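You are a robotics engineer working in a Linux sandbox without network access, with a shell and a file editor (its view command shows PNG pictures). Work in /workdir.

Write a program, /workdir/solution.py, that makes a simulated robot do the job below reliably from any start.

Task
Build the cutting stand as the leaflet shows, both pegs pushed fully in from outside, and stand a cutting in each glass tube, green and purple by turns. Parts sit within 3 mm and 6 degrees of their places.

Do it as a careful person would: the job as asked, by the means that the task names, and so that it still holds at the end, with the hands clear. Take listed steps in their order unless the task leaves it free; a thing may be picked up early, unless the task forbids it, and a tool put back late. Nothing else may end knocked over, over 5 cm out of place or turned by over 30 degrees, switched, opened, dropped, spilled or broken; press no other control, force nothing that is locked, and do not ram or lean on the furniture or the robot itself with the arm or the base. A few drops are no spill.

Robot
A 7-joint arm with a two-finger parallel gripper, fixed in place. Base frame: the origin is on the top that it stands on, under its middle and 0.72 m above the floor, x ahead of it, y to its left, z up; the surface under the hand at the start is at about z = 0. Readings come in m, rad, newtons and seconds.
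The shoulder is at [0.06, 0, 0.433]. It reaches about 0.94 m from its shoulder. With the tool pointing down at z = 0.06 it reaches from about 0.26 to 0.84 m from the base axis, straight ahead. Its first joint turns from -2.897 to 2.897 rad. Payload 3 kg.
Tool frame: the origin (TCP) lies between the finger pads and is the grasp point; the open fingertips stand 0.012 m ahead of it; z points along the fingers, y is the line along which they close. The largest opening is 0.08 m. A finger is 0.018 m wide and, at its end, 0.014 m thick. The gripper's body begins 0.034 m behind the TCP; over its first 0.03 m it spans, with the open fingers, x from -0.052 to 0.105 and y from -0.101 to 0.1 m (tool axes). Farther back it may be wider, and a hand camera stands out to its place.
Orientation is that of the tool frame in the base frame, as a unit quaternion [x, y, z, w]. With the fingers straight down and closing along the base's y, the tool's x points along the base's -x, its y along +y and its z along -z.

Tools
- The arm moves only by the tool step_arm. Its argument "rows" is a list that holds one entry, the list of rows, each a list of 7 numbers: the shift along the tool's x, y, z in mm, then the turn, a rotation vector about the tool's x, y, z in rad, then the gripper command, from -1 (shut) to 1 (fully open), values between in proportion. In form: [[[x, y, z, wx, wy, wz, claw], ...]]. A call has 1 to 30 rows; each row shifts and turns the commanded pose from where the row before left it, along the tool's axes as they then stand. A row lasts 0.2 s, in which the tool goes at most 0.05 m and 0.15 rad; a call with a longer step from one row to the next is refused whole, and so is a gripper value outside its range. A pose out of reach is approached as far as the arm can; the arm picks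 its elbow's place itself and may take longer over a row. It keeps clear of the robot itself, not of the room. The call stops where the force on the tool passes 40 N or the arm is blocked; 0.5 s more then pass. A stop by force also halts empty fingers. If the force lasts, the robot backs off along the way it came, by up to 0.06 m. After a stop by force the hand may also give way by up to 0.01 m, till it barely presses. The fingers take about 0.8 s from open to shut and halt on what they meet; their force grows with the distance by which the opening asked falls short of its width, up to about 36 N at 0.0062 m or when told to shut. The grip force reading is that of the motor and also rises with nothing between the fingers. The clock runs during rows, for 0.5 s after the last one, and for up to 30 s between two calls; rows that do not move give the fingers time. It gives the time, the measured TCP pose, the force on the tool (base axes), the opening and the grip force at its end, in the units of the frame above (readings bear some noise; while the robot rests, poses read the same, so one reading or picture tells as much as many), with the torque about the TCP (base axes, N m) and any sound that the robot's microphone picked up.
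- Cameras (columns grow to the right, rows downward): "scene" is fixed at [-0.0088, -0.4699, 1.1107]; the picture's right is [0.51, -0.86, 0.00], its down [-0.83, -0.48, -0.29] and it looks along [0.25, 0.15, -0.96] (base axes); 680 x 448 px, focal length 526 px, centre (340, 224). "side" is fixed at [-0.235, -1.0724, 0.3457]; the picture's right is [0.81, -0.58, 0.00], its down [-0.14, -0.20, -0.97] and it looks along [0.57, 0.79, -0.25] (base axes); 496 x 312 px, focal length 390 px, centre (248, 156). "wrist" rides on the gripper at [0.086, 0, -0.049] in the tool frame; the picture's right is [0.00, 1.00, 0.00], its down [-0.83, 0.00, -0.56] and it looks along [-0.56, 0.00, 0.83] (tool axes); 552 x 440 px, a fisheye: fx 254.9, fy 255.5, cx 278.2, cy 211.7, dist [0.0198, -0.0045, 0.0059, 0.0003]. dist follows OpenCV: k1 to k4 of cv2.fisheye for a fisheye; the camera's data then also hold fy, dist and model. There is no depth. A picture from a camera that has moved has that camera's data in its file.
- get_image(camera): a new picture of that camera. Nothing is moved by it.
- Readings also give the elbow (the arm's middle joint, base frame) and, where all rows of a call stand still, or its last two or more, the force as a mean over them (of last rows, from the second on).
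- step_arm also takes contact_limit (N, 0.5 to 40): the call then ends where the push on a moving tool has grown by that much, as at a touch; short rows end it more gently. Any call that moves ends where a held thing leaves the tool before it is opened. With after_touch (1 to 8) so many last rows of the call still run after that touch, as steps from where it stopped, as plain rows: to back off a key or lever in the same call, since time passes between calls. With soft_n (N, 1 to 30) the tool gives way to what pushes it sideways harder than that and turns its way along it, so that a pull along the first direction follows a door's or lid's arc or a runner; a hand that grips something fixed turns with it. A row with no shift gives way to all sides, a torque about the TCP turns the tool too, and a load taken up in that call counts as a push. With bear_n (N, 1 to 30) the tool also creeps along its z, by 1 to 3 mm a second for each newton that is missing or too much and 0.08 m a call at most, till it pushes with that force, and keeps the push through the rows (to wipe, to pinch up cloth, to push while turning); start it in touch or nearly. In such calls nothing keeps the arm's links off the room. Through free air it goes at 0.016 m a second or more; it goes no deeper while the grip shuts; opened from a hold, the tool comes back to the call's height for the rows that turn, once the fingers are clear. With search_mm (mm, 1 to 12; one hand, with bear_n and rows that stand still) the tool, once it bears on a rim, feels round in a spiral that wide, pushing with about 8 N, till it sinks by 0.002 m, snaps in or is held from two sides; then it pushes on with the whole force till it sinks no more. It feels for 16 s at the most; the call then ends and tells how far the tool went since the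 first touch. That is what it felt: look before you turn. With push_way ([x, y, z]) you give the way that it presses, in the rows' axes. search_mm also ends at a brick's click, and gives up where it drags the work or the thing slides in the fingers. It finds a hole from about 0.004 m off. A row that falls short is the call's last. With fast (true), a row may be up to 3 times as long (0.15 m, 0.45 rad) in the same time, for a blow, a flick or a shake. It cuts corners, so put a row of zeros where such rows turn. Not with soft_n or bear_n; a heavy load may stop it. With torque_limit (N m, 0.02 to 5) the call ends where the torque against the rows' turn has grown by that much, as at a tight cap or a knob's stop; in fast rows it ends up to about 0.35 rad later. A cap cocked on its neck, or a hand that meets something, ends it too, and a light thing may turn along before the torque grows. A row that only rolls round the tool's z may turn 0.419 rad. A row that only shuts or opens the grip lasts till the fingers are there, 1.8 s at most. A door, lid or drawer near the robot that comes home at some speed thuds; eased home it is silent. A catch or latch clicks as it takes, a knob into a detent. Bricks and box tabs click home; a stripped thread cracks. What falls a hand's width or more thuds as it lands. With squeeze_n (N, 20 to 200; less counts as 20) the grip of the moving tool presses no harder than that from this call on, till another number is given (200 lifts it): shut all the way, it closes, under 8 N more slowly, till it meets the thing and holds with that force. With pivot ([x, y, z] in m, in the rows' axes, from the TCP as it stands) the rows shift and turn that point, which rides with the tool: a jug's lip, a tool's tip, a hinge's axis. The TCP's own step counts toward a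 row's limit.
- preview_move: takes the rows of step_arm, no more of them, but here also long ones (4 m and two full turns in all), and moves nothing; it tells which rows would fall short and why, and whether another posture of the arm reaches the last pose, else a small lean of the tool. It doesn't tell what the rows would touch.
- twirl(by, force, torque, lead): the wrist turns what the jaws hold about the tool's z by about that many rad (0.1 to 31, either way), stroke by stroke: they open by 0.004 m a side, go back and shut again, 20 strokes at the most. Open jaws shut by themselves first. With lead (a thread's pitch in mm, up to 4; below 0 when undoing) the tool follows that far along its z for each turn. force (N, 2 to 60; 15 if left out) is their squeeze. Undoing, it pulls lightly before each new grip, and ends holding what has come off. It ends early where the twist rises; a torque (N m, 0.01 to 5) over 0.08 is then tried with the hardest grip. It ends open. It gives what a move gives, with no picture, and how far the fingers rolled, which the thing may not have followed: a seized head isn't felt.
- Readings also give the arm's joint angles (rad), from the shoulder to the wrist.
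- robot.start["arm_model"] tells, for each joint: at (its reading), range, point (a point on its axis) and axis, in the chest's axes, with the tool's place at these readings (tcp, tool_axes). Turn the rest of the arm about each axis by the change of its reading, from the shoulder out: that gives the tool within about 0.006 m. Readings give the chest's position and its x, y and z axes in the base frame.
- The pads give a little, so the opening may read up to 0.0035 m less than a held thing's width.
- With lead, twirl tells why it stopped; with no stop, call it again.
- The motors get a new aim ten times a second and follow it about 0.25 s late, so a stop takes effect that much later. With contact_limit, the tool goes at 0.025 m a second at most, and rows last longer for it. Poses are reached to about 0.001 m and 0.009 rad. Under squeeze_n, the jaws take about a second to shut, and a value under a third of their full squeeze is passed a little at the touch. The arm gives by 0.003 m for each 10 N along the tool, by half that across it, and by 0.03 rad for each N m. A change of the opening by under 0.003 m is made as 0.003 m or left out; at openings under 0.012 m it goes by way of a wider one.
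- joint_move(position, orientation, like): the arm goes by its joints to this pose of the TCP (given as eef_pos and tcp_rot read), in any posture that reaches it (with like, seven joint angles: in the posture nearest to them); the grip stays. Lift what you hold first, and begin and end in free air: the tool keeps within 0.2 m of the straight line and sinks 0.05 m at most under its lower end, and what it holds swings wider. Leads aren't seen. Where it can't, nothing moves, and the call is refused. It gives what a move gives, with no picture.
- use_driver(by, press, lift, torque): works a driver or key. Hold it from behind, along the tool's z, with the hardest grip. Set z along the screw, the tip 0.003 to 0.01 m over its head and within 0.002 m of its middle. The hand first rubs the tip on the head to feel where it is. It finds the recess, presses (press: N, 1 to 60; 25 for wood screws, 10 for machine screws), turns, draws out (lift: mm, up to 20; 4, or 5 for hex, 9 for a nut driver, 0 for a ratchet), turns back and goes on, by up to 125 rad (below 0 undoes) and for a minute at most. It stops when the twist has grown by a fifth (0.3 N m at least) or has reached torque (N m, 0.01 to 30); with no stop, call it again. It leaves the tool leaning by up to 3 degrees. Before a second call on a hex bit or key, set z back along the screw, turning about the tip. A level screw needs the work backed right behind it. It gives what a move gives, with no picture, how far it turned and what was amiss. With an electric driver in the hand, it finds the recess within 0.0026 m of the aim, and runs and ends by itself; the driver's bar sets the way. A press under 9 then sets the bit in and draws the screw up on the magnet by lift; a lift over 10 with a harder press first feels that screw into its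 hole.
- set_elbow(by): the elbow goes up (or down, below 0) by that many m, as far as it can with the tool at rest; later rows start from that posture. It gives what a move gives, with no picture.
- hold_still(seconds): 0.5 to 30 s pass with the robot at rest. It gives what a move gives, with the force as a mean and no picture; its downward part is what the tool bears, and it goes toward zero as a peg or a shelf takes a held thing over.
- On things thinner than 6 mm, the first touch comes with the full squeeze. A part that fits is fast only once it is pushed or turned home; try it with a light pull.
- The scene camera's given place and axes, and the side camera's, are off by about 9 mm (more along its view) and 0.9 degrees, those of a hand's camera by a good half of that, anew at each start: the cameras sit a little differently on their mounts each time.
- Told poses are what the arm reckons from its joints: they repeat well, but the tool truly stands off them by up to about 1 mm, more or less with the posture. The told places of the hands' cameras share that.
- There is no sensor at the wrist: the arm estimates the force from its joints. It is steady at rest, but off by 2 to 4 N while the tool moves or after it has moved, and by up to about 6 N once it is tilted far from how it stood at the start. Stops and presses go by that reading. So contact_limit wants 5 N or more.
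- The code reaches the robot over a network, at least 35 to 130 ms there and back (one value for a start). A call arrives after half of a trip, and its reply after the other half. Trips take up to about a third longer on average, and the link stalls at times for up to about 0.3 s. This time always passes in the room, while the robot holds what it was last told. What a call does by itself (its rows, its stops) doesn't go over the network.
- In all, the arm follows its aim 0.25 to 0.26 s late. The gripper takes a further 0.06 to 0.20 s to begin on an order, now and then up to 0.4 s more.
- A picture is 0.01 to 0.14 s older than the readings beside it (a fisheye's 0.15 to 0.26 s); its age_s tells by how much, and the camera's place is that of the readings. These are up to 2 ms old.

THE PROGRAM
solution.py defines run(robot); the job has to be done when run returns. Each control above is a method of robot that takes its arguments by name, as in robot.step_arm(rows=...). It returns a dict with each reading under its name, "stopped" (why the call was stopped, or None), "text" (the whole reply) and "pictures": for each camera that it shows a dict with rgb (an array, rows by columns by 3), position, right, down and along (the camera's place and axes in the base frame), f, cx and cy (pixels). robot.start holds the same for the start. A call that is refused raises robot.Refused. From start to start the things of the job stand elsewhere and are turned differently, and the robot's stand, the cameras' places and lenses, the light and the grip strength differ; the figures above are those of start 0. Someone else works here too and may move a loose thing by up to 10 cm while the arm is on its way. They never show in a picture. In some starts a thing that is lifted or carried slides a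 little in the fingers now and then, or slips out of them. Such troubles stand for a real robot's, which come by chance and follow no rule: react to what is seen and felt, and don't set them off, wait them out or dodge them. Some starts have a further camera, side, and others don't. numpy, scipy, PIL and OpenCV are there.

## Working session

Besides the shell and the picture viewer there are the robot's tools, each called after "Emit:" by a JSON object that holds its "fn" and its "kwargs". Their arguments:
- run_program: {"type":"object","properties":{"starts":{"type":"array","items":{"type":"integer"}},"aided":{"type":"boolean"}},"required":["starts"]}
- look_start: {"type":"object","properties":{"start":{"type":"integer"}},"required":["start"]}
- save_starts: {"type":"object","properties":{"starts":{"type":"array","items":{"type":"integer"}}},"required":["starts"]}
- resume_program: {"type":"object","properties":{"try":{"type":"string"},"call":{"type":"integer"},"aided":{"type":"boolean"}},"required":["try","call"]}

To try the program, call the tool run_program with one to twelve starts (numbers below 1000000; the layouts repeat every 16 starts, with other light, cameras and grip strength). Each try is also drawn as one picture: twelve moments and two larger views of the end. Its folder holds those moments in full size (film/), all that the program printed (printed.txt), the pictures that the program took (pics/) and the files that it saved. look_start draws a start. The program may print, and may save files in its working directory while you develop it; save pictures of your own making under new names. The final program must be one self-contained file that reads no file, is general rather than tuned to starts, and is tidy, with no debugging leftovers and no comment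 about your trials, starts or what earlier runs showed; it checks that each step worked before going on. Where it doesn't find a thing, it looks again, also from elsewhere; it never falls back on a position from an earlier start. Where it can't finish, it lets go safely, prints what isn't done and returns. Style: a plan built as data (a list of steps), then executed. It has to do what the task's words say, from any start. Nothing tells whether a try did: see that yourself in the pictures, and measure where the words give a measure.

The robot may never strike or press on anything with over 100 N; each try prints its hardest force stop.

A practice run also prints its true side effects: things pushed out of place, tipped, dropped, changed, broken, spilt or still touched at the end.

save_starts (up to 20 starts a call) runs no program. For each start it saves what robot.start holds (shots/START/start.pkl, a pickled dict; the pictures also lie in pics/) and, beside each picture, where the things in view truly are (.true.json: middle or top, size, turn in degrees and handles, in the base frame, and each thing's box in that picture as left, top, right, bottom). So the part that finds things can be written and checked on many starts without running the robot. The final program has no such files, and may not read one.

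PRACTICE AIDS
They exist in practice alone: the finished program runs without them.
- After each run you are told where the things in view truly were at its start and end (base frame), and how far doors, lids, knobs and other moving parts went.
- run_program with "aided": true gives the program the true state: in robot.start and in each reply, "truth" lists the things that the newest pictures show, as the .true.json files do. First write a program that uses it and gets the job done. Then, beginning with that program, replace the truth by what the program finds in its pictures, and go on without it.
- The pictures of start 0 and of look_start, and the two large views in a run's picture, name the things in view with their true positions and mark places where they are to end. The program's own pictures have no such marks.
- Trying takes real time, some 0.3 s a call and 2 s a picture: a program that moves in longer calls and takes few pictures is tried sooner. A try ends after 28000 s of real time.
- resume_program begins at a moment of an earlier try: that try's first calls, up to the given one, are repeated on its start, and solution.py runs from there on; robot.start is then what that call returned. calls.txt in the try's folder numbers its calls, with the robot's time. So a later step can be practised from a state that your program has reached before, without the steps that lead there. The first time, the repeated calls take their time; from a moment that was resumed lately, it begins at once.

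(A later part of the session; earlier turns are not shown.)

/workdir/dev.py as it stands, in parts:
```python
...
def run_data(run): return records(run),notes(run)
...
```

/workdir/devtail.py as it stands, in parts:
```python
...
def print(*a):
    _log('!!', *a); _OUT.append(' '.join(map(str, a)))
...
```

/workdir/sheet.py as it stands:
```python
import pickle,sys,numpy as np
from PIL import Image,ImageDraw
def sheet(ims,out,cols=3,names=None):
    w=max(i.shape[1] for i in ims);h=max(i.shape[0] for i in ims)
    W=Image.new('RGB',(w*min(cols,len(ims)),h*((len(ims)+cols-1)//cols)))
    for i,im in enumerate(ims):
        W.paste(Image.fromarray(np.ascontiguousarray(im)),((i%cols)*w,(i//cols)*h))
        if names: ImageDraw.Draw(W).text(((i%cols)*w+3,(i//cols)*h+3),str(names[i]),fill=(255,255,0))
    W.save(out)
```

```bash
cd /workdir && cat src/30_reach*
```

```text
# ---------------------------------------------------------------- the arm's geometry

SHOULDER = np.array([0.06, 0.0, 0.433])
UPPER_ARM, FOREARM = np.array([0.0825, 0, 0.316]), np.array([-0.0825, 0, 0.384])
WRIST_OFFSET, HAND_LENGTH = 0.088, 0.207
Q_LOW = np.array([-2.862, -1.727, -2.862, 0.105, -2.862, -0.575, -3.647])
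Q_HIGH = np.array([2.862, 1.727, 2.862, 3.036, 2.862, 3.124, 2.076])
# Balls that cover the links: link, place in its axes, radius (mm).
BALLS = np.array([
    [0, 0, 0, -170, 62], [0, 0, -25, -100, 66], [0, 0, -62, -30, 66], [0, 0, -66, 0, 64],
    [1, 0, 66, 0, 64], [1, 0, 62, 30, 66], [1, 0, 25, 100, 66], [1, 0, 0, 160, 62],
    [2, -82, 0, -100, 62], [2, -50, 25, -55, 64], [2, 0, 56, 0, 58],
    [3, 0, -56, 0, 58], [3, -50, -25, 55, 64], [3, -82, 0, 100, 62],
    [4, 0, 0, -235, 60], [4, 0, 42, -185, 54], [4, 0, 76, -135, 40], [4, 0, 84, -85, 40], [4, 0, 76, -40, 46],
    [4, 0, 70, 0, 54],
    [5, 0, 5, 0, 56], [5, -44, 0, -5, 58], [5, -88, 0, -10, 54], [5, -88, 0, 40, 50]])
BALL_LINK, BALL_AT, BALL_RADIUS = BALLS[:, 0], BALLS[:, 1:4] * MM, BALLS[:, 4] * MM


def about(axis, angle):
    """Rotation matrices about one of the three axes."""
    R = np.zeros(np.shape(angle) + (3, 3))
    i, j = (axis + 1) % 3, (axis + 2) % 3
    R[..., axis, axis] = 1
    R[..., i, i] = R[..., j, j] = np.cos(angle)
    R[..., j, i], R[..., i, j] = np.sin(angle), -np.sin(angle)
    return R


def wrap(angle, middle=0.0):
    return (angle - middle + np.pi) % (2 * np.pi) - np.pi + middle


def forward(q):
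    """The tool's pose and the middles of the balls, for a stack of postures."""
    turns = [about(2, q[..., 0])]
    for joint in range(1, 7):
        turns.append(turns[-1] @ about(1 if joint % 2 else 2, q[..., joint]))
    elbow = SHOULDER + turns[2] @ UPPER_ARM
    wrist = elbow + turns[3] @ FOREARM
    tool = pose(wrist - WRIST_OFFSET * turns[5][..., 0] + HAND_LENGTH * turns[6][..., 2])
    tool[..., :3, :3] = turns[6]
    origins = [SHOULDER, SHOULDER, elbow, elbow, wrist, wrist]
    return tool, np.stack([origins[link] + turns[link] @ at for link, at in zip(BALL_LINK, BALL_AT)], -2)


def postures(T, last=np.linspace(Q_LOW[6] + 0.02, Q_HIGH[6] - 0.02, 100)):
    """The postures that reach a pose of the tool, at these angles of the last joint."""
    R6 = T[:3, :3] @ about(2, -last)
    span = T[:3, 3] - HAND_LENGTH * T[:3, 2] + WRIST_OFFSET * R6[..., 0] - SHOULDER
    a, b = np.linalg.norm(UPPER_ARM), np.linalg.norm(FOREARM)
    straight = np.arctan2(UPPER_ARM[0], UPPER_ARM[2]) - np.arctan2(FOREARM[0], FOREARM[2])
    found = []
    with np.errstate(invalid="ignore"):
        q4 = straight + np.arccos(((span ** 2).sum(-1) - a * a - b * b) / (2 * a * b))
        span4 = UPPER_ARM @ about(1, q4) + FOREARM
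        span6 = np.einsum("nji,nj->ni", R6, span)
        swing = np.arccos(span4[:, 2] / np.hypot(span6[:, 0], span6[:, 2]))
        for side in (1, -1):
            q6 = wrap(np.arctan2(-span6[:, 0], span6[:, 2]) + side * swing, 1.27)
            span5 = np.einsum("nij,nj->ni", about(1, q6), span6)
            q5 = wrap(np.arctan2(span4[:, 1], span4[:, 0]) - np.arctan2(span5[:, 1], span5[:, 0]))
            R3 = R6 @ about(1, -q6) @ about(2, -q5) @ about(1, -q4)
            for lean in (1, -1):
                q1 = np.arctan2(lean * R3[:, 1, 2], lean * R3[:, 0, 2])
                q3 = np.arctan2(lean * R3[:, 2, 1], -lean * R3[:, 2, 0])
                found.append(np.stack([q1, lean * np.arccos(R3[:, 2, 2].clip(-1, 1)), q3, q4, q5, q6, last], -1))
        q = np.concatenate(found)
        return q[((q > Q_LOW) & (q < Q_HIGH)).all(-1)]


def strain(q):
    """How awkward postures are: near a joint's limit, stretched out, or twisted away from elbow-up."""
    spare = np.minimum(q - Q_LOW, Q_HIGH - q)
    spare[..., 3] = np.minimum(3 * (Q_HIGH[3] - q[..., 3]), q[..., 3] - 0.6)
    return (8 * (np.maximum(0.4 - spare, 0) ** 2).sum(-1) + 0.25 * q[..., 2] ** 2 + 0.12 * q[..., 4] ** 2
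            + 0.4 * np.maximum(np.abs(q[..., 0]) - 2.0, 0))


def follow(q, poses):
    """The posture q and those that follow it along these poses; None where the arm can't go on smoothly."""
    path = [q]
    for T in poses:
        options = postures(T, q[6] + np.linspace(-0.5, 0.5, 41))
        jump = np.linalg.norm(options - q, axis=-1)
        if not len(options) or jump.min() > 0.9:
            return None
        q = options[np.argmin(jump + 0.3 * strain(options))]
        path.append(q)


def spare_reach(poses):
    """By how much poses are within reach, by a quick test that passes all that the arm can reach, and some more."""
    span = poses[..., :3, 3] - HAND_LENGTH * poses[..., :3, 2] - SHOULDER
    along = (span * poses[..., :3, 2]).sum(-1)
    across = np.sqrt(np.maximum((span ** 2).sum(-1) - along ** 2, 0))
    return np.minimum(0.718 - np.hypot(along, across - WRIST_OFFSET), np.hypot(along, across + WRIST_OFFSET) - 0.22)


def line_up(corners, shift=0.012, turn=0.1):
    """Poses close together along the straight ways from each of these poses to the next."""
    poses = [corners[0][None]]
    for A, B in zip(corners, corners[1:]):
        distance, angle = gap(A, B)
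        count = int(np.ceil(max(distance / shift, angle / turn, 1e-6)))
        poses.append(blend(A, B, np.arange(1, count + 1) / count))
    return np.concatenate(poses)


# ---------------------------------------------------------------- free room

FAR = 0.03      # gaps are measured up to this
ARM_MARGIN, SWING_MARGIN = 0.012, 0.025
LEAST_GAP = {"mounting": 3.0, "leaflet": 4.0, "counter": 8.0, "cutting": -9.0}     # mm; leaves may be brushed


def placed(poses, shape):
    """Middles, axes and half sizes of a shape's blocks at each of these poses."""
    blocks = np.array(shape.blocks)
    middle = np.einsum("kij,mj->kmi", poses[:, :3, :3], blocks[:, :3]) + poses[:, None, :3, 3]
    return (middle.reshape(-1, 3), np.repeat(poses[:, :3, :3], len(blocks), 0), np.tile(blocks[:, 3:], (len(poses), 1)))


def block_gaps(a, b):
    """At least how far blocks are apart, pair by pair, by their separating axes."""
    (middle_a, axes_a, half_a), (middle_b, axes_b, half_b) = a, b
    R = axes_a.transpose(0, 2, 1) @ axes_b
    t = np.einsum("nki,nk->ni", axes_a, middle_b - middle_a)
    size, i, j = np.abs(R), [1, 2, 0], [2, 0, 1]
    faces_a = np.abs(t) - half_a - np.einsum("nij,nj->ni", size, half_b)
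    faces_b = np.abs(np.einsum("nij,ni->nj", R, t)) - half_b - np.einsum("nij,ni->nj", size, half_a)
    crossed = (np.abs(t[:, j, None] * R[:, i] - t[:, i, None] * R[:, j])
               - half_a[:, i, None] * size[:, j] - half_a[:, j, None] * size[:, i]
               - half_b[:, None, i] * size[:, :, j] - half_b[:, None, j] * size[:, :, i])
    sine = np.sqrt(np.maximum(1 - R ** 2, 1e-9))
    crossed = np.where(sine > 0.05, crossed / sine, -1).reshape(-1, 9)
    return np.hstack([faces_a, faces_b, crossed]).max(1)


def ball_gaps(middles, radii, blocks):
    """Gaps between balls (..., balls, 3) and blocks, as (..., balls, blocks)."""
    centre, axes, half = blocks
    off = np.abs(np.einsum("...nk,nki->...ni", middles[..., None, :] - centre, axes)) - half
    return np.linalg.norm(np.maximum(off, 0), axis=-1) - radii[:, None]


class Room:
    """The blocks of these bodies, to be kept clear of."""

    def __init__(self, bodies):
        parts = [placed(body.at()[None], body.shape) for body in bodies]
        self.blocks = tuple(np.concatenate(column) for column in zip(*parts))
        self.extent = np.einsum("nij,nj->ni", np.abs(self.blocks[1]), self.blocks[2])
        self.kinds = np.array([body.kind for body in bodies for _ in body.shape.blocks])
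        self.least = np.array([LEAST_GAP.get(kind, 0.7) * MM for kind in self.kinds])

    def gaps(self, poses, shape, far=FAR):
        """For a shape at each of these poses, the gap to each block of the room, up to far."""
        middle, axes, half = placed(poses, shape)
        extent = np.einsum("nij,nj->ni", np.abs(axes), half) + far
        near = np.ones((len(middle), len(self.extent)), bool)
        for axis in range(3):
            near &= np.abs(middle[:, axis, None] - self.blocks[0][:, axis]) < extent[:, axis, None] + self.extent[:, axis]
        mine, theirs = np.nonzero(near)
        gaps = np.full(near.shape, far)
        gaps[mine, theirs] = block_gaps((middle[mine], axes[mine], half[mine]), [c[theirs] for c in self.blocks])
        return gaps.reshape(len(poses), -1, len(self.extent)).min(1).clip(None, far)

    def tightness(self, poses, shape, exempt=None):
        """A cost for each pose that grows as the shape comes near to blocks, and is infinite where it's too near.

        exempt gives for each block a gap that is accepted as it is.
        """
        chunks = np.array_split(poses, len(poses) // 800 + 1)
        gaps = np.concatenate([self.gaps(chunk, shape, 0.016) for chunk in chunks if len(chunk)] or [self.least[None][:0]])
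        if exempt is not None:
            gaps[gaps >= exempt] = FAR
        cost = np.where(self.kinds == "cutting", 0.5 - gaps / 0.008, 1 - (gaps - self.least) / 0.007).clip(0) ** 2
        return np.where((gaps < self.least).any(1), np.inf, cost.sum(1))

    def gap(self, poses, shape):
        return self.gaps(poses, shape).min(1)

    def arm_gap(self, q, loads):
        """For a stack of postures, the least gap round the arm's links: to the room, to each other and to the loads.

        loads lists the shapes that go with the tool, each with its pose in the tool's axes.
        """
        tool, balls = forward(q)
        column, inner, outer, wrist = BALL_LINK <= 1, BALL_LINK <= 2, BALL_LINK >= 2, BALL_LINK >= 4
        apart = np.linalg.norm(balls[:, column, None] - balls[:, None, wrist], axis=-1)
        least = (apart - BALL_RADIUS[column, None] - BALL_RADIUS[wrist]).min((1, 2)) + 0.01
        tall = self.blocks[0][:, 2] + self.extent[:, 2] > balls[:, outer, 2].min() - BALL_RADIUS.max() - FAR
        gaps = ball_gaps(balls[:, outer], BALL_RADIUS[outer], [c[tall] for c in self.blocks])
        least = np.minimum(least, gaps.min((1, 2), initial=FAR))
        for shape, T in loads:
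            back = inv(tool @ T)
            local = np.einsum("kij,knj->kni", back[:, :3, :3], balls[:, inner]) + back[:, None, :3, 3]
            least = np.minimum(least, ball_gaps(local, BALL_RADIUS[inner], placed(np.eye(4)[None], shape)).min((1, 2)))
        return least

    def load_gap(self, tools, loads):
        return np.min([self.gap(tools @ T, shape) for shape, T in loads], 0)

    def posture_gap(self, q, loads):
        return np.minimum(self.load_gap(forward(q)[0], loads), self.arm_gap(q, loads))

    def posture_path(self, corners, loads, near=None):
        """The easiest postures along these poses of the tool that keep clear, with their cost; or (inf, None)."""
        options = postures(corners[0])
        cost = strain(options) + (0 if near is None else 0.12 * np.abs(options - near).sum(-1))
        options, cost = options[np.argsort(cost)], np.sort(cost)
        poses = line_up(corners, 0.05, 0.3)[1:]
        for _ in range(6):
            if not len(options):
                break
            if self.arm_gap(options[:1], loads)[0] > ARM_MARGIN:
                path = follow(options[0], poses)
                if path is not None and self.arm_gap(path, loads).min() > ARM_MARGIN:
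                    return cost[0] - strain(path[0]) + strain(path).max(), path
            other = np.abs(options - options[0]).max(-1) > 0.5
            options, cost = options[other], cost[other]
        return np.inf, None

    def swing_clear(self, a, b, loads):
        """Whether the arm can go straight by its joints from one posture to another."""
        q = np.linspace(a, b, int(np.abs(b - a).max() / 0.035) + 3)
        places = forward(q)[0][:, :3, 3]
        share = np.clip((places - places[0]) @ unit(places[-1] - places[0]), 0, np.linalg.norm(places[-1] - places[0]))
        stray = np.linalg.norm(places - places[0] - share[:, None] * unit(places[-1] - places[0]), axis=-1)
        if stray.max() > 0.17 or places[:, 2].min() < places[[0, -1], 2].min() - 0.035:
            return False
        gaps, gone = self.posture_gap(q, loads), np.abs(q - a).max(-1)
        leeway = np.minimum(gaps[0] + 0.05 * gone, gaps[-1] + 0.05 * gone[::-1]) - 0.002
        return bool((gaps >= np.minimum(SWING_MARGIN, leeway)).all())

    def exits(self, q, loads):
        """Postures in freer air, near and far, that the tool reaches from this one on a straight line."""
        tool, found = forward(q)[0], []
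        ways = [EZ, -tool[:3, 2]] + [unit(up * EZ + heading(turn * DEG)) for up in (2, 0.6) for turn in range(0, 360, 45)]
        lines = pose(np.arange(27)[:, None] * 0.01 * np.array(ways)[:, None]) @ tool
        gaps = self.load_gap(lines.reshape(-1, 4, 4), loads).reshape(len(ways), -1)
        for length in (6, 15, 26):
            least = gaps[:, :length + 1].min(1)
            cost = np.array(ways) @ -EZ - 150 * gaps[:, length] - 60 * least
            for index in np.argsort(cost):
                path = follow(q, lines[index, length % 5 + 5:length + 1:5]) if least[index] > min(gaps[0, 0] - MM, 0.005) else None
                if path is not None and self.arm_gap(path[1:], loads).min() > ARM_MARGIN:
                    found.append(path[-1])
                    break
        return found

    def shortest(self, first, stops, last, loads, barred):
        """The shortest way by these stops from the first of the first postures to the last of the last; or None."""
        nodes, queue, reached = [*first, *stops, *last], [(0.0, 0, 0, False, [])], set()
        while queue:
            length, i, j, straight, legs = heapq.heappop(queue)
            if j in reached or any(np.abs(np.array([nodes[i], nodes[j]]) - leg).max() < 0.1 for leg in barred if j):
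                continue
            if j and not straight and not self.swing_clear(nodes[i], nodes[j], loads):
                continue
            reached.add(j)
            if j == len(nodes) - 1:
                return [(nodes[k], straight) for k, straight in legs]
            for k in set(range(len(nodes))) - reached:
                tight = j == 0 and k < len(first) or k == len(nodes) - 1 and j >= len(nodes) - len(last)
                for straight in {False, tight}:
                    cost = np.abs(nodes[k] - nodes[j]).max() * (1 + 4 * straight) + 0.5 + 2 * straight
                    heapq.heappush(queue, (length + cost, j, k, straight, legs + [(k, straight)]))
        return None

    def route(self, start, goal, loads, barred):
        """A short way from one posture to another that has none of the barred legs; None if there is none.

        Each leg is a posture, and whether it takes a careful straight move of the tool, as in a tight spot.
        """
        legs = self.shortest([start], [], [goal], loads, barred)
        if legs:
            return legs
        first, last = [start] + self.exits(start, loads), self.exits(goal, loads) + [goal]
        hubs = [np.array([np.arctan2(*(forward(q)[0][:3, 3] - SHOULDER)[1::-1]).clip(-2.6, 2.6), -0.2, 0, 2.15, 0, 1.19, q[6]])
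                for q in (start, goal)]
        known, draw = np.array(first + hubs + last), np.random.default_rng(len(barred))
        stops = np.array(hubs + [(a + b) / 2 for a in first[-2:] for b in last[-3:-1]])
        for count in (0, 80, 400):
            a, b = known[draw.integers(len(known), size=(2, count))]
            more = a + draw.uniform(size=(count, 1)) ** 2 * (b - a) + draw.normal(scale=0.3, size=(count, 7))
            stops = np.concatenate([stops, more.clip(Q_LOW + 0.1, Q_HIGH - 0.1)])
            legs = self.shortest(first, stops[self.posture_gap(stops, loads) >= SWING_MARGIN], last, loads, barred)
            if legs:
                return legs
        return None
```

```bash
cd /workdir && cat t58.py; ./py t58.py 054_start20011 600 601 602 603 604 605 606 607 608 609 610 | cut -c1-330; sed -n 405,413p runs/054_start20011/log.txt | cut -c1-200; grep -n "^60[0-9]\|^ *60[0-9]" runs/054_start20011/calls.txt | cut -c1-200
```

```text
from dev import *
run=sys.argv[1]; L,N=run_data(run)
for n in map(int,sys.argv[2:]):
    name,kw,r=L[n]
    if isinstance(r,str) or "eef_pos" not in r: print(n,name,r if isinstance(r,str) else ""); continue
    print(n,name,{k:v for k,v in kw.items() if k not in('rows',)}, np.array(kw['rows'][0]).sum(0)[:6].round(1) if 'rows' in kw else '', show(toolof(r)),'F',r['force'],'T',r['ft_torque'],'w',r['width'],r['grasp_force'],(r.get('stopped') or '')[:30])
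600 step_arm {'squeeze_n': 200} [0. 0. 0. 0. 0. 0.] [ 196.    768.1   123.4  -179.26   10.78 -179.47] F [0.7, 0.6, 0.2] T [-0.22, 0.06, 0.05] w 0.0 25.3 
601 joint_move {'position': [0.21796224585734147, 0.7402431159288615, 0.2502740823134524], 'like': [1.3273539329622053, 0.880628349412135, 0.07066672872760416, 1.1929456460121453, -0.1327782093673897, 1.0892298687485726, 0.7370252525252527], 'orientation': [-0.34203658528936864, 0.9391212940885294, -0.023367863932339437, 0.02271
602 joint_move {'position': [0.2420577103358402, 0.7084905852427619, 0.08111303095218786], 'like': [1.2660048645670319, 1.1069807067353796, 0.06110086460382479, 1.240126456524819, -0.0031507476435095327, 0.8343196213702737, -0.06794949494949476], 'orientation': [-0.6302229238218952, 0.7757280507070777, 0.010188321861128566, -0.0
603 step_arm {} [0. 0. 0. 0. 0. 0.] [ 241.8   708.     81.1   176.96   -2.1  -101.64] F [0.8, -1.0, 0.4] T [-0.01, 0.06, 0.05] w 0.0101 0.0 
604 get_image 
605 step_arm {'contact_limit': 10} [ 0.   0.3 54.6 -0.  -0.  -0. ] [ 238.7   706.9    27.2   176.96   -2.1  -101.64] F [-0.1, -0.1, 0.6] T [-0.03, 0.08, 0.12] w 0.0101 0.0 
606 step_arm {'contact_limit': 10} [ 0.  0.  5. -0.  0. -0.] [ 238.4   707.2    22.1   176.96   -2.1  -101.64] F [-0.5, 0.3, 0.2] T [-0.1, 0.0, 0.09] w 0.0101 0.1 
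607 step_arm {'squeeze_n': 200} [0. 0. 0. 0. 0. 0.] [ 238.1   707.4    22.2   176.87   -2.03 -101.64] F [-1.8, 0.1, 2.1] T [-0.04, 0.06, 0.21] w 0.0025 29.2 stopped in row 3: the held thi
608 step_arm {'contact_limit': 10} [  1.7   2.6 -47.9  -0.   -0.   -0. ] [ 238.3   707.2    70.1   176.87   -2.03 -101.64] F [-0.4, 0.6, 0.2] T [-0.23, 0.02, -0.08] w 0.0022 28.4 
609 step_arm {'contact_limit': 10} [  1.8   2.7 -49.9  -0.   -0.   -0. ] [ 238.5   707.5   120.5   176.87   -2.03 -101.64] F [0.1, 0.0, 0.1] T [-0.19, 0.08, -0.06] w 0.0022 28.3 
610 joint_move {'position': [0.42757770193420164, 0.5773324863106218, 0.2496282836422607], 'like': [0.9890824434394443, 0.6361105490721175, 0.019350481270686355, 1.6183286433087862, -0.02376322152022259, 0.9232400569853039, -1.5267777777777776], 'orientation': [0.9558704704598882, -0.2932172376486141, -0.0011567956452939554, 0.0
[593] take purple cutting False (np.float64(14.2), array([  -9.35,    4.39,   26.31, -136.18,  -85.77,  -68.71]))
[599] recognise purple cutting Match(share=np.float64(0.9782608695652174), count=46) [-0.17 -0.56  0.64  0.12  0.02 -5.47]
[599] take purple cutting False (np.float64(14.3), array([ -9.85,   3.58,  24.36, 124.51,  83.98, 105.04]))
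[604] recognise purple cutting Match(share=np.float64(0.9722222222222222), count=36) [-0.37  0.54  0.04  0.23  0.16 -0.13]
  [607] STOP row 3: the held thing left the tool; the commanded pose is now the measured one F=[-1.8, 0.1, 2.1]
[607] width 0.0025 squeeze 29.2 off [-0.22  0.09 -0.52  0.02  0.02 -0.12]
[613]     held 0.86 36 [-0.16 -1.11  0.91 -6.83  1.78  5.33]
[629] search purple cutting True [570.37 408.96   2.38  81.    59.42 -64.46]
[629] take purple cutting True (np.float64(7.4), array([  -8.39,    6.55,  105.22, -180.  ,   60.  ,  142.02]))
600:600 1070.2 s step_arm
601:601 1070.2 s get_image
602:602 1073.7 s step_arm
603:603 1075.5 s step_arm
604:604 1077.0 s step_arm
605:605 1079.8 s step_arm
606:606 1082.8 s step_arm
607:607 1086.5 s joint_move
608:608 1089.2 s joint_move
609:609 1089.9 s step_arm
```

```bash
cd /workdir && for r in runs/054_*; do echo -n "$r: "; grep "width 0.00[0-6]" $r/log.txt | awk '{printf "%s/%s ", $3*1000, $5}'; echo; done; grep -h "^!!" runs/054_start200{00,13,30}/log.txt; cat src/50_grips*
```

```text
runs/054_start20000: 4.2/7.8 4.2/8.7 4/7.5 3.9/6.6 4.3/8.5 3.8/6.3 3.8/6.6 
runs/054_start20001: 4.1/9.2 3.9/7.0 3.9/8.5 3.7/6.7 3.9/8.6 
runs/054_start20004: 4.3/8.0 4.1/7.7 4.3/8.5 4.3/8.5 4.1/7.4 
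runs/054_start20006: 4.1/7.9 3.7/7.0 3.7/7.5 3.7/7.3 4.1/7.8 3.7/7.1 3.7/7.4 3.7/5.6 3.7/7.1 
runs/054_start20011: 4.1/7.0 4/7.3 4.3/7.7 4.1/6.6 4/6.3 2.5/29.2 3.6/5.1 
runs/054_start20013: 4/5.1 4.3/6.3 4/5.3 4/5.5 4.2/4.7 4.6/5.8 4.3/6.0 4.3/5.9 
runs/054_start20018: 4.1/7.3 4/6.6 4/6.4 4/6.8 4/6.7 4/7.0 4.1/7.4 4/8.1 
runs/054_start20021: 4.4/9.7 4.4/9.4 3.7/7.5 4.1/7.6 3.9/8.2 
runs/054_start20023: 
runs/054_start20028: 4.4/4.6 4.4/5.2 4.4/4.6 4.4/5.0 4.4/5.1 4.4/4.8 
runs/054_start20030: 4.6/5.6 4.1/5.7 4.6/6.2 4.6/5.5 4.4/5.1 4.1/4.2 4.4/5.9 4.4/5.1 
runs/054_start20031: 4.4/5.4 4.4/5.5 4.4/5.9 4.1/4.9 4.1/5.8 4.1/4.7 
!! green cutting in tube 3: the green cutting doesn't show on the stand
!! green cutting in tube 3: the green cutting can't be brought to its place
!! green cutting in tube 3: the green cutting can't be brought to its place
!! The stand is built, with a cutting in each tube.
!! purple cutting in tube 4: the purple cutting is hard to get at
!! purple cutting in tube 4: the part in the hand was lost on the way
!! purple cutting in tube 4: the purple cutting slipped out of the fingers
!! The stand is built, with a cutting in each tube.
!! tube 5 in the stand: the tube doesn't sit right
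!! The stand is built, with a cutting in each tube.


# ---------------------------------------------------------------- grips

# T is the tool's pose in the part's axes; the fingers come at the part with this opening and close to this width.
Grip = collections.namedtuple("Grip", "T width opening cost")
TIPS = {"end": [(0, 0, -TENON)], "rail": [(-END_AT, 0, -5), (END_AT, 0, -5)], "peg": [(24, 0, 0)],
        "tube": [(0, 0, 0)], "cutting": [(0, 0, 0)]}    # the points that go in first
SCANT_OPENING = 0.01
FINGERTIPS = np.array(list(itertools.product((-9.5, 9.5), (-14, 14), [12]))) * MM       # corners of the shut fingers


def grips_at(point, closing, tilt, width, cost, spare=14):
    """The two grips, one each way round, that point down the part's z and then lean about the closing direction."""
    T = frame(np.array(point) * MM, -EZ, np.cross(closing, -EZ)) @ pose(turn=tilt * DEG * EY)
    return [Grip(T @ turned(turn), width * MM, (width + spare) * MM, cost) for turn in (0, np.pi)]


def fingertip(tilt):
    """How far the fingers' lowest corner lies under the TCP, in mm, when the tool leans by so many degrees."""
    return 12 * np.cos(tilt * DEG) + 9.5 * np.abs(np.sin(tilt * DEG))


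def poor_sight(kind, grip):
    """A cost for a grip with which the hand's camera sees the part's tips badly."""
    camera, tips = grip.T @ CAMERA, np.array(TIPS[kind]) * MM
    if kind == "rail":
        slots = carry(inv(camera), tips)
        return 1.2 * (np.abs(np.arctan2(slots[:, 1], slots[:, 2]) / DEG + 12).min() > 27)
    return (max(26 - np.arccos(unit(camera[:3, 3] - tips[0])[2]) / DEG, 0) / 12) ** 2


@functools.lru_cache(None)
def grips(kind):
    """All the grips that are worth trying on a kind of part."""
    found = []
    if kind == "end":
        for tilt in steps(90, 15):
            found += grips_at((0, 0, 86), EX, tilt, 11.8, 0, 16)
            for x in steps(10, 2.5) if tilt else [0]:
                found += grips_at((x, 0, 88), EY, tilt, 28, 1 + abs(x) / 10)
    elif kind == "rail":
        for x, tilt, above in itertools.product(steps(96, 8), steps(50, 10), (-8.5, -3.5)):
            found += grips_at((x, 0, above + fingertip(tilt)), EY, tilt, 56, (x / 45) ** 2 + 1.5 * (above > -5), 12)
    elif kind == "base":        # a finger in each of two cups
        return [grip for x in (-20, 20, -60, 60) for grip in grips_at((x, 0, 8), EX, 0, 14, abs(x) / 20, 12)]
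    elif kind == "tray":        # across the ends' holder
        return [grip for x, tilt in itertools.product(range(-15, 106, 15), steps(30, 15))
                for grip in grips_at((x, -90.2, 13 + fingertip(tilt)), EY, tilt, 39.5, abs(x) / 60 + abs(tilt) / 30)]
    elif kind == "board":       # across either rack
        return [grip for (y, top, width), x, tilt in itertools.product(((0, 48, 40), (115, 58, 30)), (-75, -25), steps(15, 15))
                for grip in grips_at((x, y, top - 8), EY, tilt, width, abs(x) / 100 + abs(tilt) / 30)]
    elif kind == "peg":
        for tilt, back in itertools.product(steps(60, 15), (0, 3)):
            x = -2 - back - fingertip(90 - abs(tilt)) * (tilt <= 0) - 12 * (tilt > 0)
            found += grips_at((x, 0, fingertip(tilt) - 5.2), EY, tilt, 14, 0.1 * back, 12)
        for tilt in steps(75, 15):
            found += grips_at((4, 0, fingertip(tilt) - 5.2), EX, tilt, 39.5, 1, 12)
        return [grip._replace(T=pose(turn=quarter * np.pi / 2 * EX) @ grip.T) for quarter in range(4) for grip in found]
    else:
        for yaw, tilt in itertools.product(range(0, 180, 15), steps(90, 15)):
            found += grips_at((0, 0, TUBE_LENGTH - 13), heading(yaw * DEG), tilt, 2 * TUBE_RADIUS, 0)
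    found = [grip._replace(cost=grip.cost + poor_sight(kind, grip)) for grip in found]
    if kind == "rail":
        found += [grip._replace(T=pose(turn=np.pi * EX) @ grip.T) for grip in found]
    return found


def skewed_grips(part):
    """Grips that are set a little askew and open less widely, for a part in a tight spot."""
    usual, draw = [grip for grip in grips(part.kind) if (part.at() @ grip.T)[2, 2] < -0.2], np.random.default_rng(0)
    offsets = draw.uniform(-1, 1, (16000, 6)) * spread([2, 3, 1.5], [15, 7, 15]) - spread([0, 0, 1.5], 0)
    changes, skews = pose(offsets[:, :3], offsets[:, 3:]), np.hypot(offsets[:, 3], offsets[:, 5])
    return [Grip(grip.T @ change, grip.width, grip.width + spare, grip.cost + 3 * skew + (skew * grip.width / 0.006) ** 4)
            for grip, change, skew, spare in zip(itertools.cycle(usual), changes, skews, draw.choice([0.006, 0.01], len(skews)))]


def stem_tools(cutting, ways):
    """Poses of the tool in a cutting's axes. Each way gives, in mm and degrees: the height on the stem, the roll round
    it from straight above, the tilt towards the leaves, the skew, how far the fingers reach under the stem, and a turn.
    """
    height, roll, tilt, skew, under, turn = np.asarray(ways, float).T
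    down = frame((0, 0, 0), EZ, 0.01 * EX - cutting.at()[2, :3])
    x = -6 * np.clip(tilt / 15, -1, 1)
    z = (fingertip(tilt) - under + x * np.sin(tilt * DEG)) / np.cos(tilt * DEG)
    return (down @ pose(np.outer(height * MM, EZ), np.outer(roll * DEG, EZ)) @ frame((0, 0, 0), EX, EZ)
            @ turned(skew * DEG) @ pose(turn=np.outer(tilt * DEG, EY)) @ pose(-MM * np.column_stack([x, 0 * x, z]))
            @ turned(np.pi * (turn > 0)))


def stem_grips(cutting):
    """Firm grips on a cutting's stem, with which it can be stood in a tube."""
    lying = abs(cutting.at()[2, 2]) < 0.7
    ways = np.array(list(itertools.product((116, 106, 94, 80), steps(16, 4) if lying else range(0, 360, 15),
                                           range(-60, 16, 15), [0], (4.5, 7, 10) if lying else [10], (0, 1))))
    costs = (116 - ways[:, 0]) / 30 + lying * np.abs(ways[:, 1]) / 20 + 0.12 * (10 - ways[:, 4])
    tools = stem_tools(cutting, ways)
    costs += 2 * ((tools @ CAMERA)[:, 2, 3] > LEAF_AT * MM) + (ways[:, 2] + 30).clip(0) / 20    # where the cut end won't show
    return [Grip(T, 2 * STEM_RADIUS * MM, 0.016, cost) for T, cost in zip(tools, costs)]


def stem_room(cutting, room, ways):
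    """For ways to grip a cutting, the least of the room round the hand, the spare reach and the depth of the grip."""
    tools = cutting.at() @ stem_tools(cutting, ways)
    spare = np.minimum(0.3 * spare_reach(tools) - MM, (ways[:, 4] - 0.7) * MM)
    near = spare > -0.008
    if near.any():
        gaps = room.gaps(tools[near], hand_shape(SCANT_OPENING), 0.012) + 0.004 * (room.kinds == "cutting")
        spare[near] = np.minimum(spare[near], gaps.min(1) + 0.3 * MM)
    return np.where(near, spare.clip(-0.008), -0.008) + 0.1 * spare


def scant_grips(cutting, room, least):
    """The grips on a cutting in a tight spot that find the most room, and this much at least; they serve to move it."""
    draw, found = np.random.default_rng(0), []
    high, low = np.array([118, 35, 45, 5, 6, 1]), np.array([8, -35, -60, -5, 0.7, -1])
    ways = draw.uniform(low, high, (5000, 6))
    for scale in 0.1 * 0.68 ** np.arange(9):
        spare = stem_room(cutting, room, ways)
        order = np.argsort(-spare - 1e-5 * ways[:, 0])[:50]
        found += [Grip(T @ pose(0.7 * min(margin, 0.003) * EZ), 2 * STEM_RADIUS * MM, SCANT_OPENING, 12 - 2 * margin / MM)
                  for T, margin in zip(stem_tools(cutting, ways[order]), spare[order]) if margin > max(least, 0)]
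        ways = np.clip(np.repeat(ways[order], 12, 0) + scale * (high - low) * draw.normal(size=(600, 6)), low, high)
    return found


def pinched(kind, T, grip):
    """The pose in the tool's axes that a part at T takes as the pads close on it."""
    across = T[1, :3]
    if kind in ("tube", "cutting"):
        normal = T[:3, :3] @ unit(across * [1, 1, 0])
    else:
        normal = T[:3, :3] @ np.round(across)
    T = pose(turn=np.cross(normal, EY)) @ T
    return moved(T, -EY * carry(T, np.zeros(3) if kind == "cutting" else grip.T[:3, 3]))
```

```bash
cd /workdir && ls -t x*.py | head -3; cat xp.py | head -60; ls -d runs/04[5-9]* runs/05[0-3]*; for r in 051 052 053; do echo == $r; cat runs/${r}_*/printed.txt | cut -c1-260 | head -12; done; cat > t76.py <<'E'
from dev import *
import glob
for run in sorted(glob.glob('runs/054_*')):
    L,N=run_data(run[5:]); out=[]
    for n,(name,kw,r) in enumerate(L):
        if name=='step_arm' and not isinstance(r,str) and 'squeeze_n' in kw and abs(kw['rows'][0][0][6]+0.9325)<0.002:
            out.append(f"{n}:{L[n-1][2].get('width')*1e3:.1f}>{r['width']*1e3:.1f}/{r['grasp_force']}({r['time_s']-L[n-1][2]['time_s']:.1f})")
    print(run[9:],' '.join(out))
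    if '20011' in run: print(L[607][2]['text'])
E
./py t76.py
```

```text
xp.py
x43.py
x7.py
import numpy as np
from scipy.spatial.transform import Rotation
def run(robot):
    R=Rotation.from_quat(robot.start['tcp_rot']).as_matrix()
    def j(ops,d=(0,0,0),**k):
        d=(np.array(d)@R/len(ops)).tolist()
        r=robot.step_arm(rows=[[[*d,0,0,0,2*op/80-1] for op in ops]],**k)
        return r['width'],r['grasp_force'],r['eef_pos'],r['force'],r['time_s'],r['stopped']
    rng=np.random.default_rng(1)
    out=[]
    for k in range(N):
        w,b=trial(j,rng,k)
        out.append(f"{w[0]*1e3:.1f}>{b[0]*1e3:.1f}/{b[1]:.0f}({b[4]-w[4]:.1f})"+'*'*bool(b[5]))
        if b[1]>25: break
    print(len(out),' '.join(out))
runs/045_start3014
runs/046_start3014
runs/047_start3014
runs/048_start3014
runs/049_start3014
runs/050_start3014
runs/051_start3014
runs/052_start3014
runs/053_start3014
== 051
0.01 (0, 0, -2) {} 715.6 0.0094 0.0 [-1.2, -0.2, 0.9] None
0.002 (0, 0, 2) {} 716.9 0.0025 42.3 [-0.2, 0.1, 1.3] None
717.9 0.002 40.2
719.0 0.0016 38.5
0.002 (0, 0, -2) {} 719.5 0.0016 38.2 [-0.2, 0.1, 1.2] stopped in row 1: the held thing left the tool; the commanded pose is now the measured one
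0.002 (0, 0, -2) {} 720.2 0.0014 38.2 [-0.4, 0.8, 1.8] None
0.002 (0, 0, 0) {} 721.4 0.0014 37.6 [-0.6, 0.6, 1.8] None
0.002 (0, 0, -4) {} 724.0 0.0014 37.9 [-0.9, -0.8, 0.8] None
== 052
40 10.1>3.8/8(1.3) 10.1>3.8/7(1.4) 10.1>3.8/7(1.4) 16.0>3.8/8(1.4) 10.1>3.8/7(1.4) 10.1>3.8/7(1.4) 10.1>3.8/8(1.4) 16.0>3.8/8(1.3) 10.1>3.8/8(1.3) 9.9>3.2/6(1.2)* 10.1>3.8/7(1.4) 16.0>3.8/7(1.4) 10.1>3.8/8(1.4) 10.1>3.6/8(1.3) 10.1>3.8/7(1.3) 15.8>4.0/1(1.1)* 
== 053
60 16.0>4.0/9(1.4) 16.0>4.0/8(1.3) 16.0>4.0/9(1.3) 10.1>4.0/9(1.3) 16.0>4.0/9(1.5) 16.0>4.0/9(1.4) 16.0>4.0/8(1.4) 10.1>4.0/8(1.4) 16.0>4.0/9(1.4) 16.0>4.0/9(1.4) 16.0>4.0/8(1.4) 10.1>4.0/8(1.4) 16.0>4.0/8(1.3) 16.0>4.0/8(1.3) 16.0>4.0/8(1.4) 10.1>4.0/9(1.4) 1
start20000 452:16.0>4.2/7.8(1.4) 494:16.0>4.2/8.7(1.4) 541:16.0>4.0/7.5(1.5) 607:16.0>3.9/6.6(1.4) 642:16.0>4.3/8.5(1.4) 988:10.0>3.8/6.3(1.4) 1023:16.0>3.8/6.6(1.4)
start20001 425:16.1>4.1/9.2(1.4) 460:16.1>3.9/7.0(1.4) 497:16.1>3.9/8.5(1.3) 533:16.1>3.7/6.7(1.5) 567:16.1>3.9/8.6(1.4)
start20004 352:15.9>4.3/8.0(1.3) 391:15.9>4.1/7.7(1.3) 429:15.9>4.3/8.5(1.4) 464:15.9>4.3/8.5(1.4) 501:15.9>4.1/7.4(1.3)
start20006 349:16.0>4.1/7.9(1.3) 391:9.9>3.7/7.0(1.5) 426:16.0>3.7/7.5(1.4) 469:9.9>3.7/7.3(1.3) 505:16.0>4.1/7.8(1.4) 571:9.9>3.7/7.1(1.3) 607:16.0>3.7/7.4(1.6) 653:9.9>3.7/5.6(2.2) 690:16.0>3.7/7.1(1.4)
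start20011 379:16.0>4.1/7.0(2.0) 413:10.1>4.0/7.3(1.9) 449:16.0>4.3/7.7(1.3) 489:16.0>4.1/6.6(1.4) 536:16.0>4.0/6.3(1.3) 607:10.1>2.5/29.2(1.5) 643:16.0>3.6/5.1(1.4)
time_s: 1077.0
eef_pos: [0.2381, 0.7074, 0.0222]
tcp_rot: [-0.631, 0.775, 0.01, -0.031]
force: [-1.8, 0.1, 2.1]
mean force: [-2.04, 0.21, 1.37]
ft_torque: [-0.04, 0.06, 0.21]
width: 0.0025
grasp_force: 29.2
joint angles: [1.272, 1.25, 0.061, 1.136, -0.009, 0.796, -0.066]
elbow: [0.1509, 0.3131, 0.4551]
joints allow a turn about the tool's z of: [2.443, -3.84]
chest position: [-0.0, -0.0, 0.4329]
chest axes: [[1.0, 0.0, 0.0], [0.0, 1.0, 0.0], [0.0, 0.0, 1.0]]
stopped in row 3: the held thing left the tool; the commanded pose is now the measured one
start20013 353:16.0>4.0/5.1(1.4) 386:10.0>4.3/6.3(1.4) 421:16.0>4.0/5.3(1.3) 458:16.0>4.0/5.5(1.3) 500:10.1>4.2/4.7(1.4) 536:16.0>4.6/5.8(1.3) 602:16.0>4.3/6.0(1.3) 631:16.0>4.3/5.9(1.4)
start20018 425:16.0>4.1/7.3(1.4) 464:10.1>4.0/6.6(1.4) 500:16.0>4.0/6.4(1.4) 541:16.0>4.0/6.8(1.4) 576:10.1>4.0/6.7(1.4) 612:16.0>4.0/7.0(1.4) 652:10.1>4.1/7.4(1.4) 686:16.0>4.0/8.1(1.9)
start20021 406:16.1>4.4/9.7(1.4) 442:16.1>4.4/9.4(1.3) 479:16.1>3.7/7.5(1.4) 514:16.1>4.1/7.6(1.3) 550:16.1>3.9/8.2(1.4)
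start20023 
start20028 384:16.0>4.4/4.6(1.4) 426:16.0>4.4/5.2(1.4) 461:16.0>4.4/4.6(1.5) 498:16.0>4.4/5.0(1.4) 533:10.1>4.4/5.1(1.3) 570:16.0>4.4/4.8(1.4)
start20030 418:16.1>4.6/5.6(1.4) 457:9.9>4.1/5.7(2.1) 495:16.1>4.6/6.2(1.4) 534:16.1>4.6/5.5(1.4) 573:9.9>4.4/5.1(1.5) 608:16.1>4.1/4.2(1.4) 648:9.9>4.4/5.9(1.4) 684:16.1>4.4/5.1(1.4)
start20031 457:16.0>4.4/5.4(1.4) 497:16.0>4.4/5.5(1.6) 536:16.0>4.4/5.9(1.6) 607:9.9>4.1/4.9(1.4) 642:16.0>4.1/5.8(1.5) 683:16.0>4.1/4.7(1.4)
```

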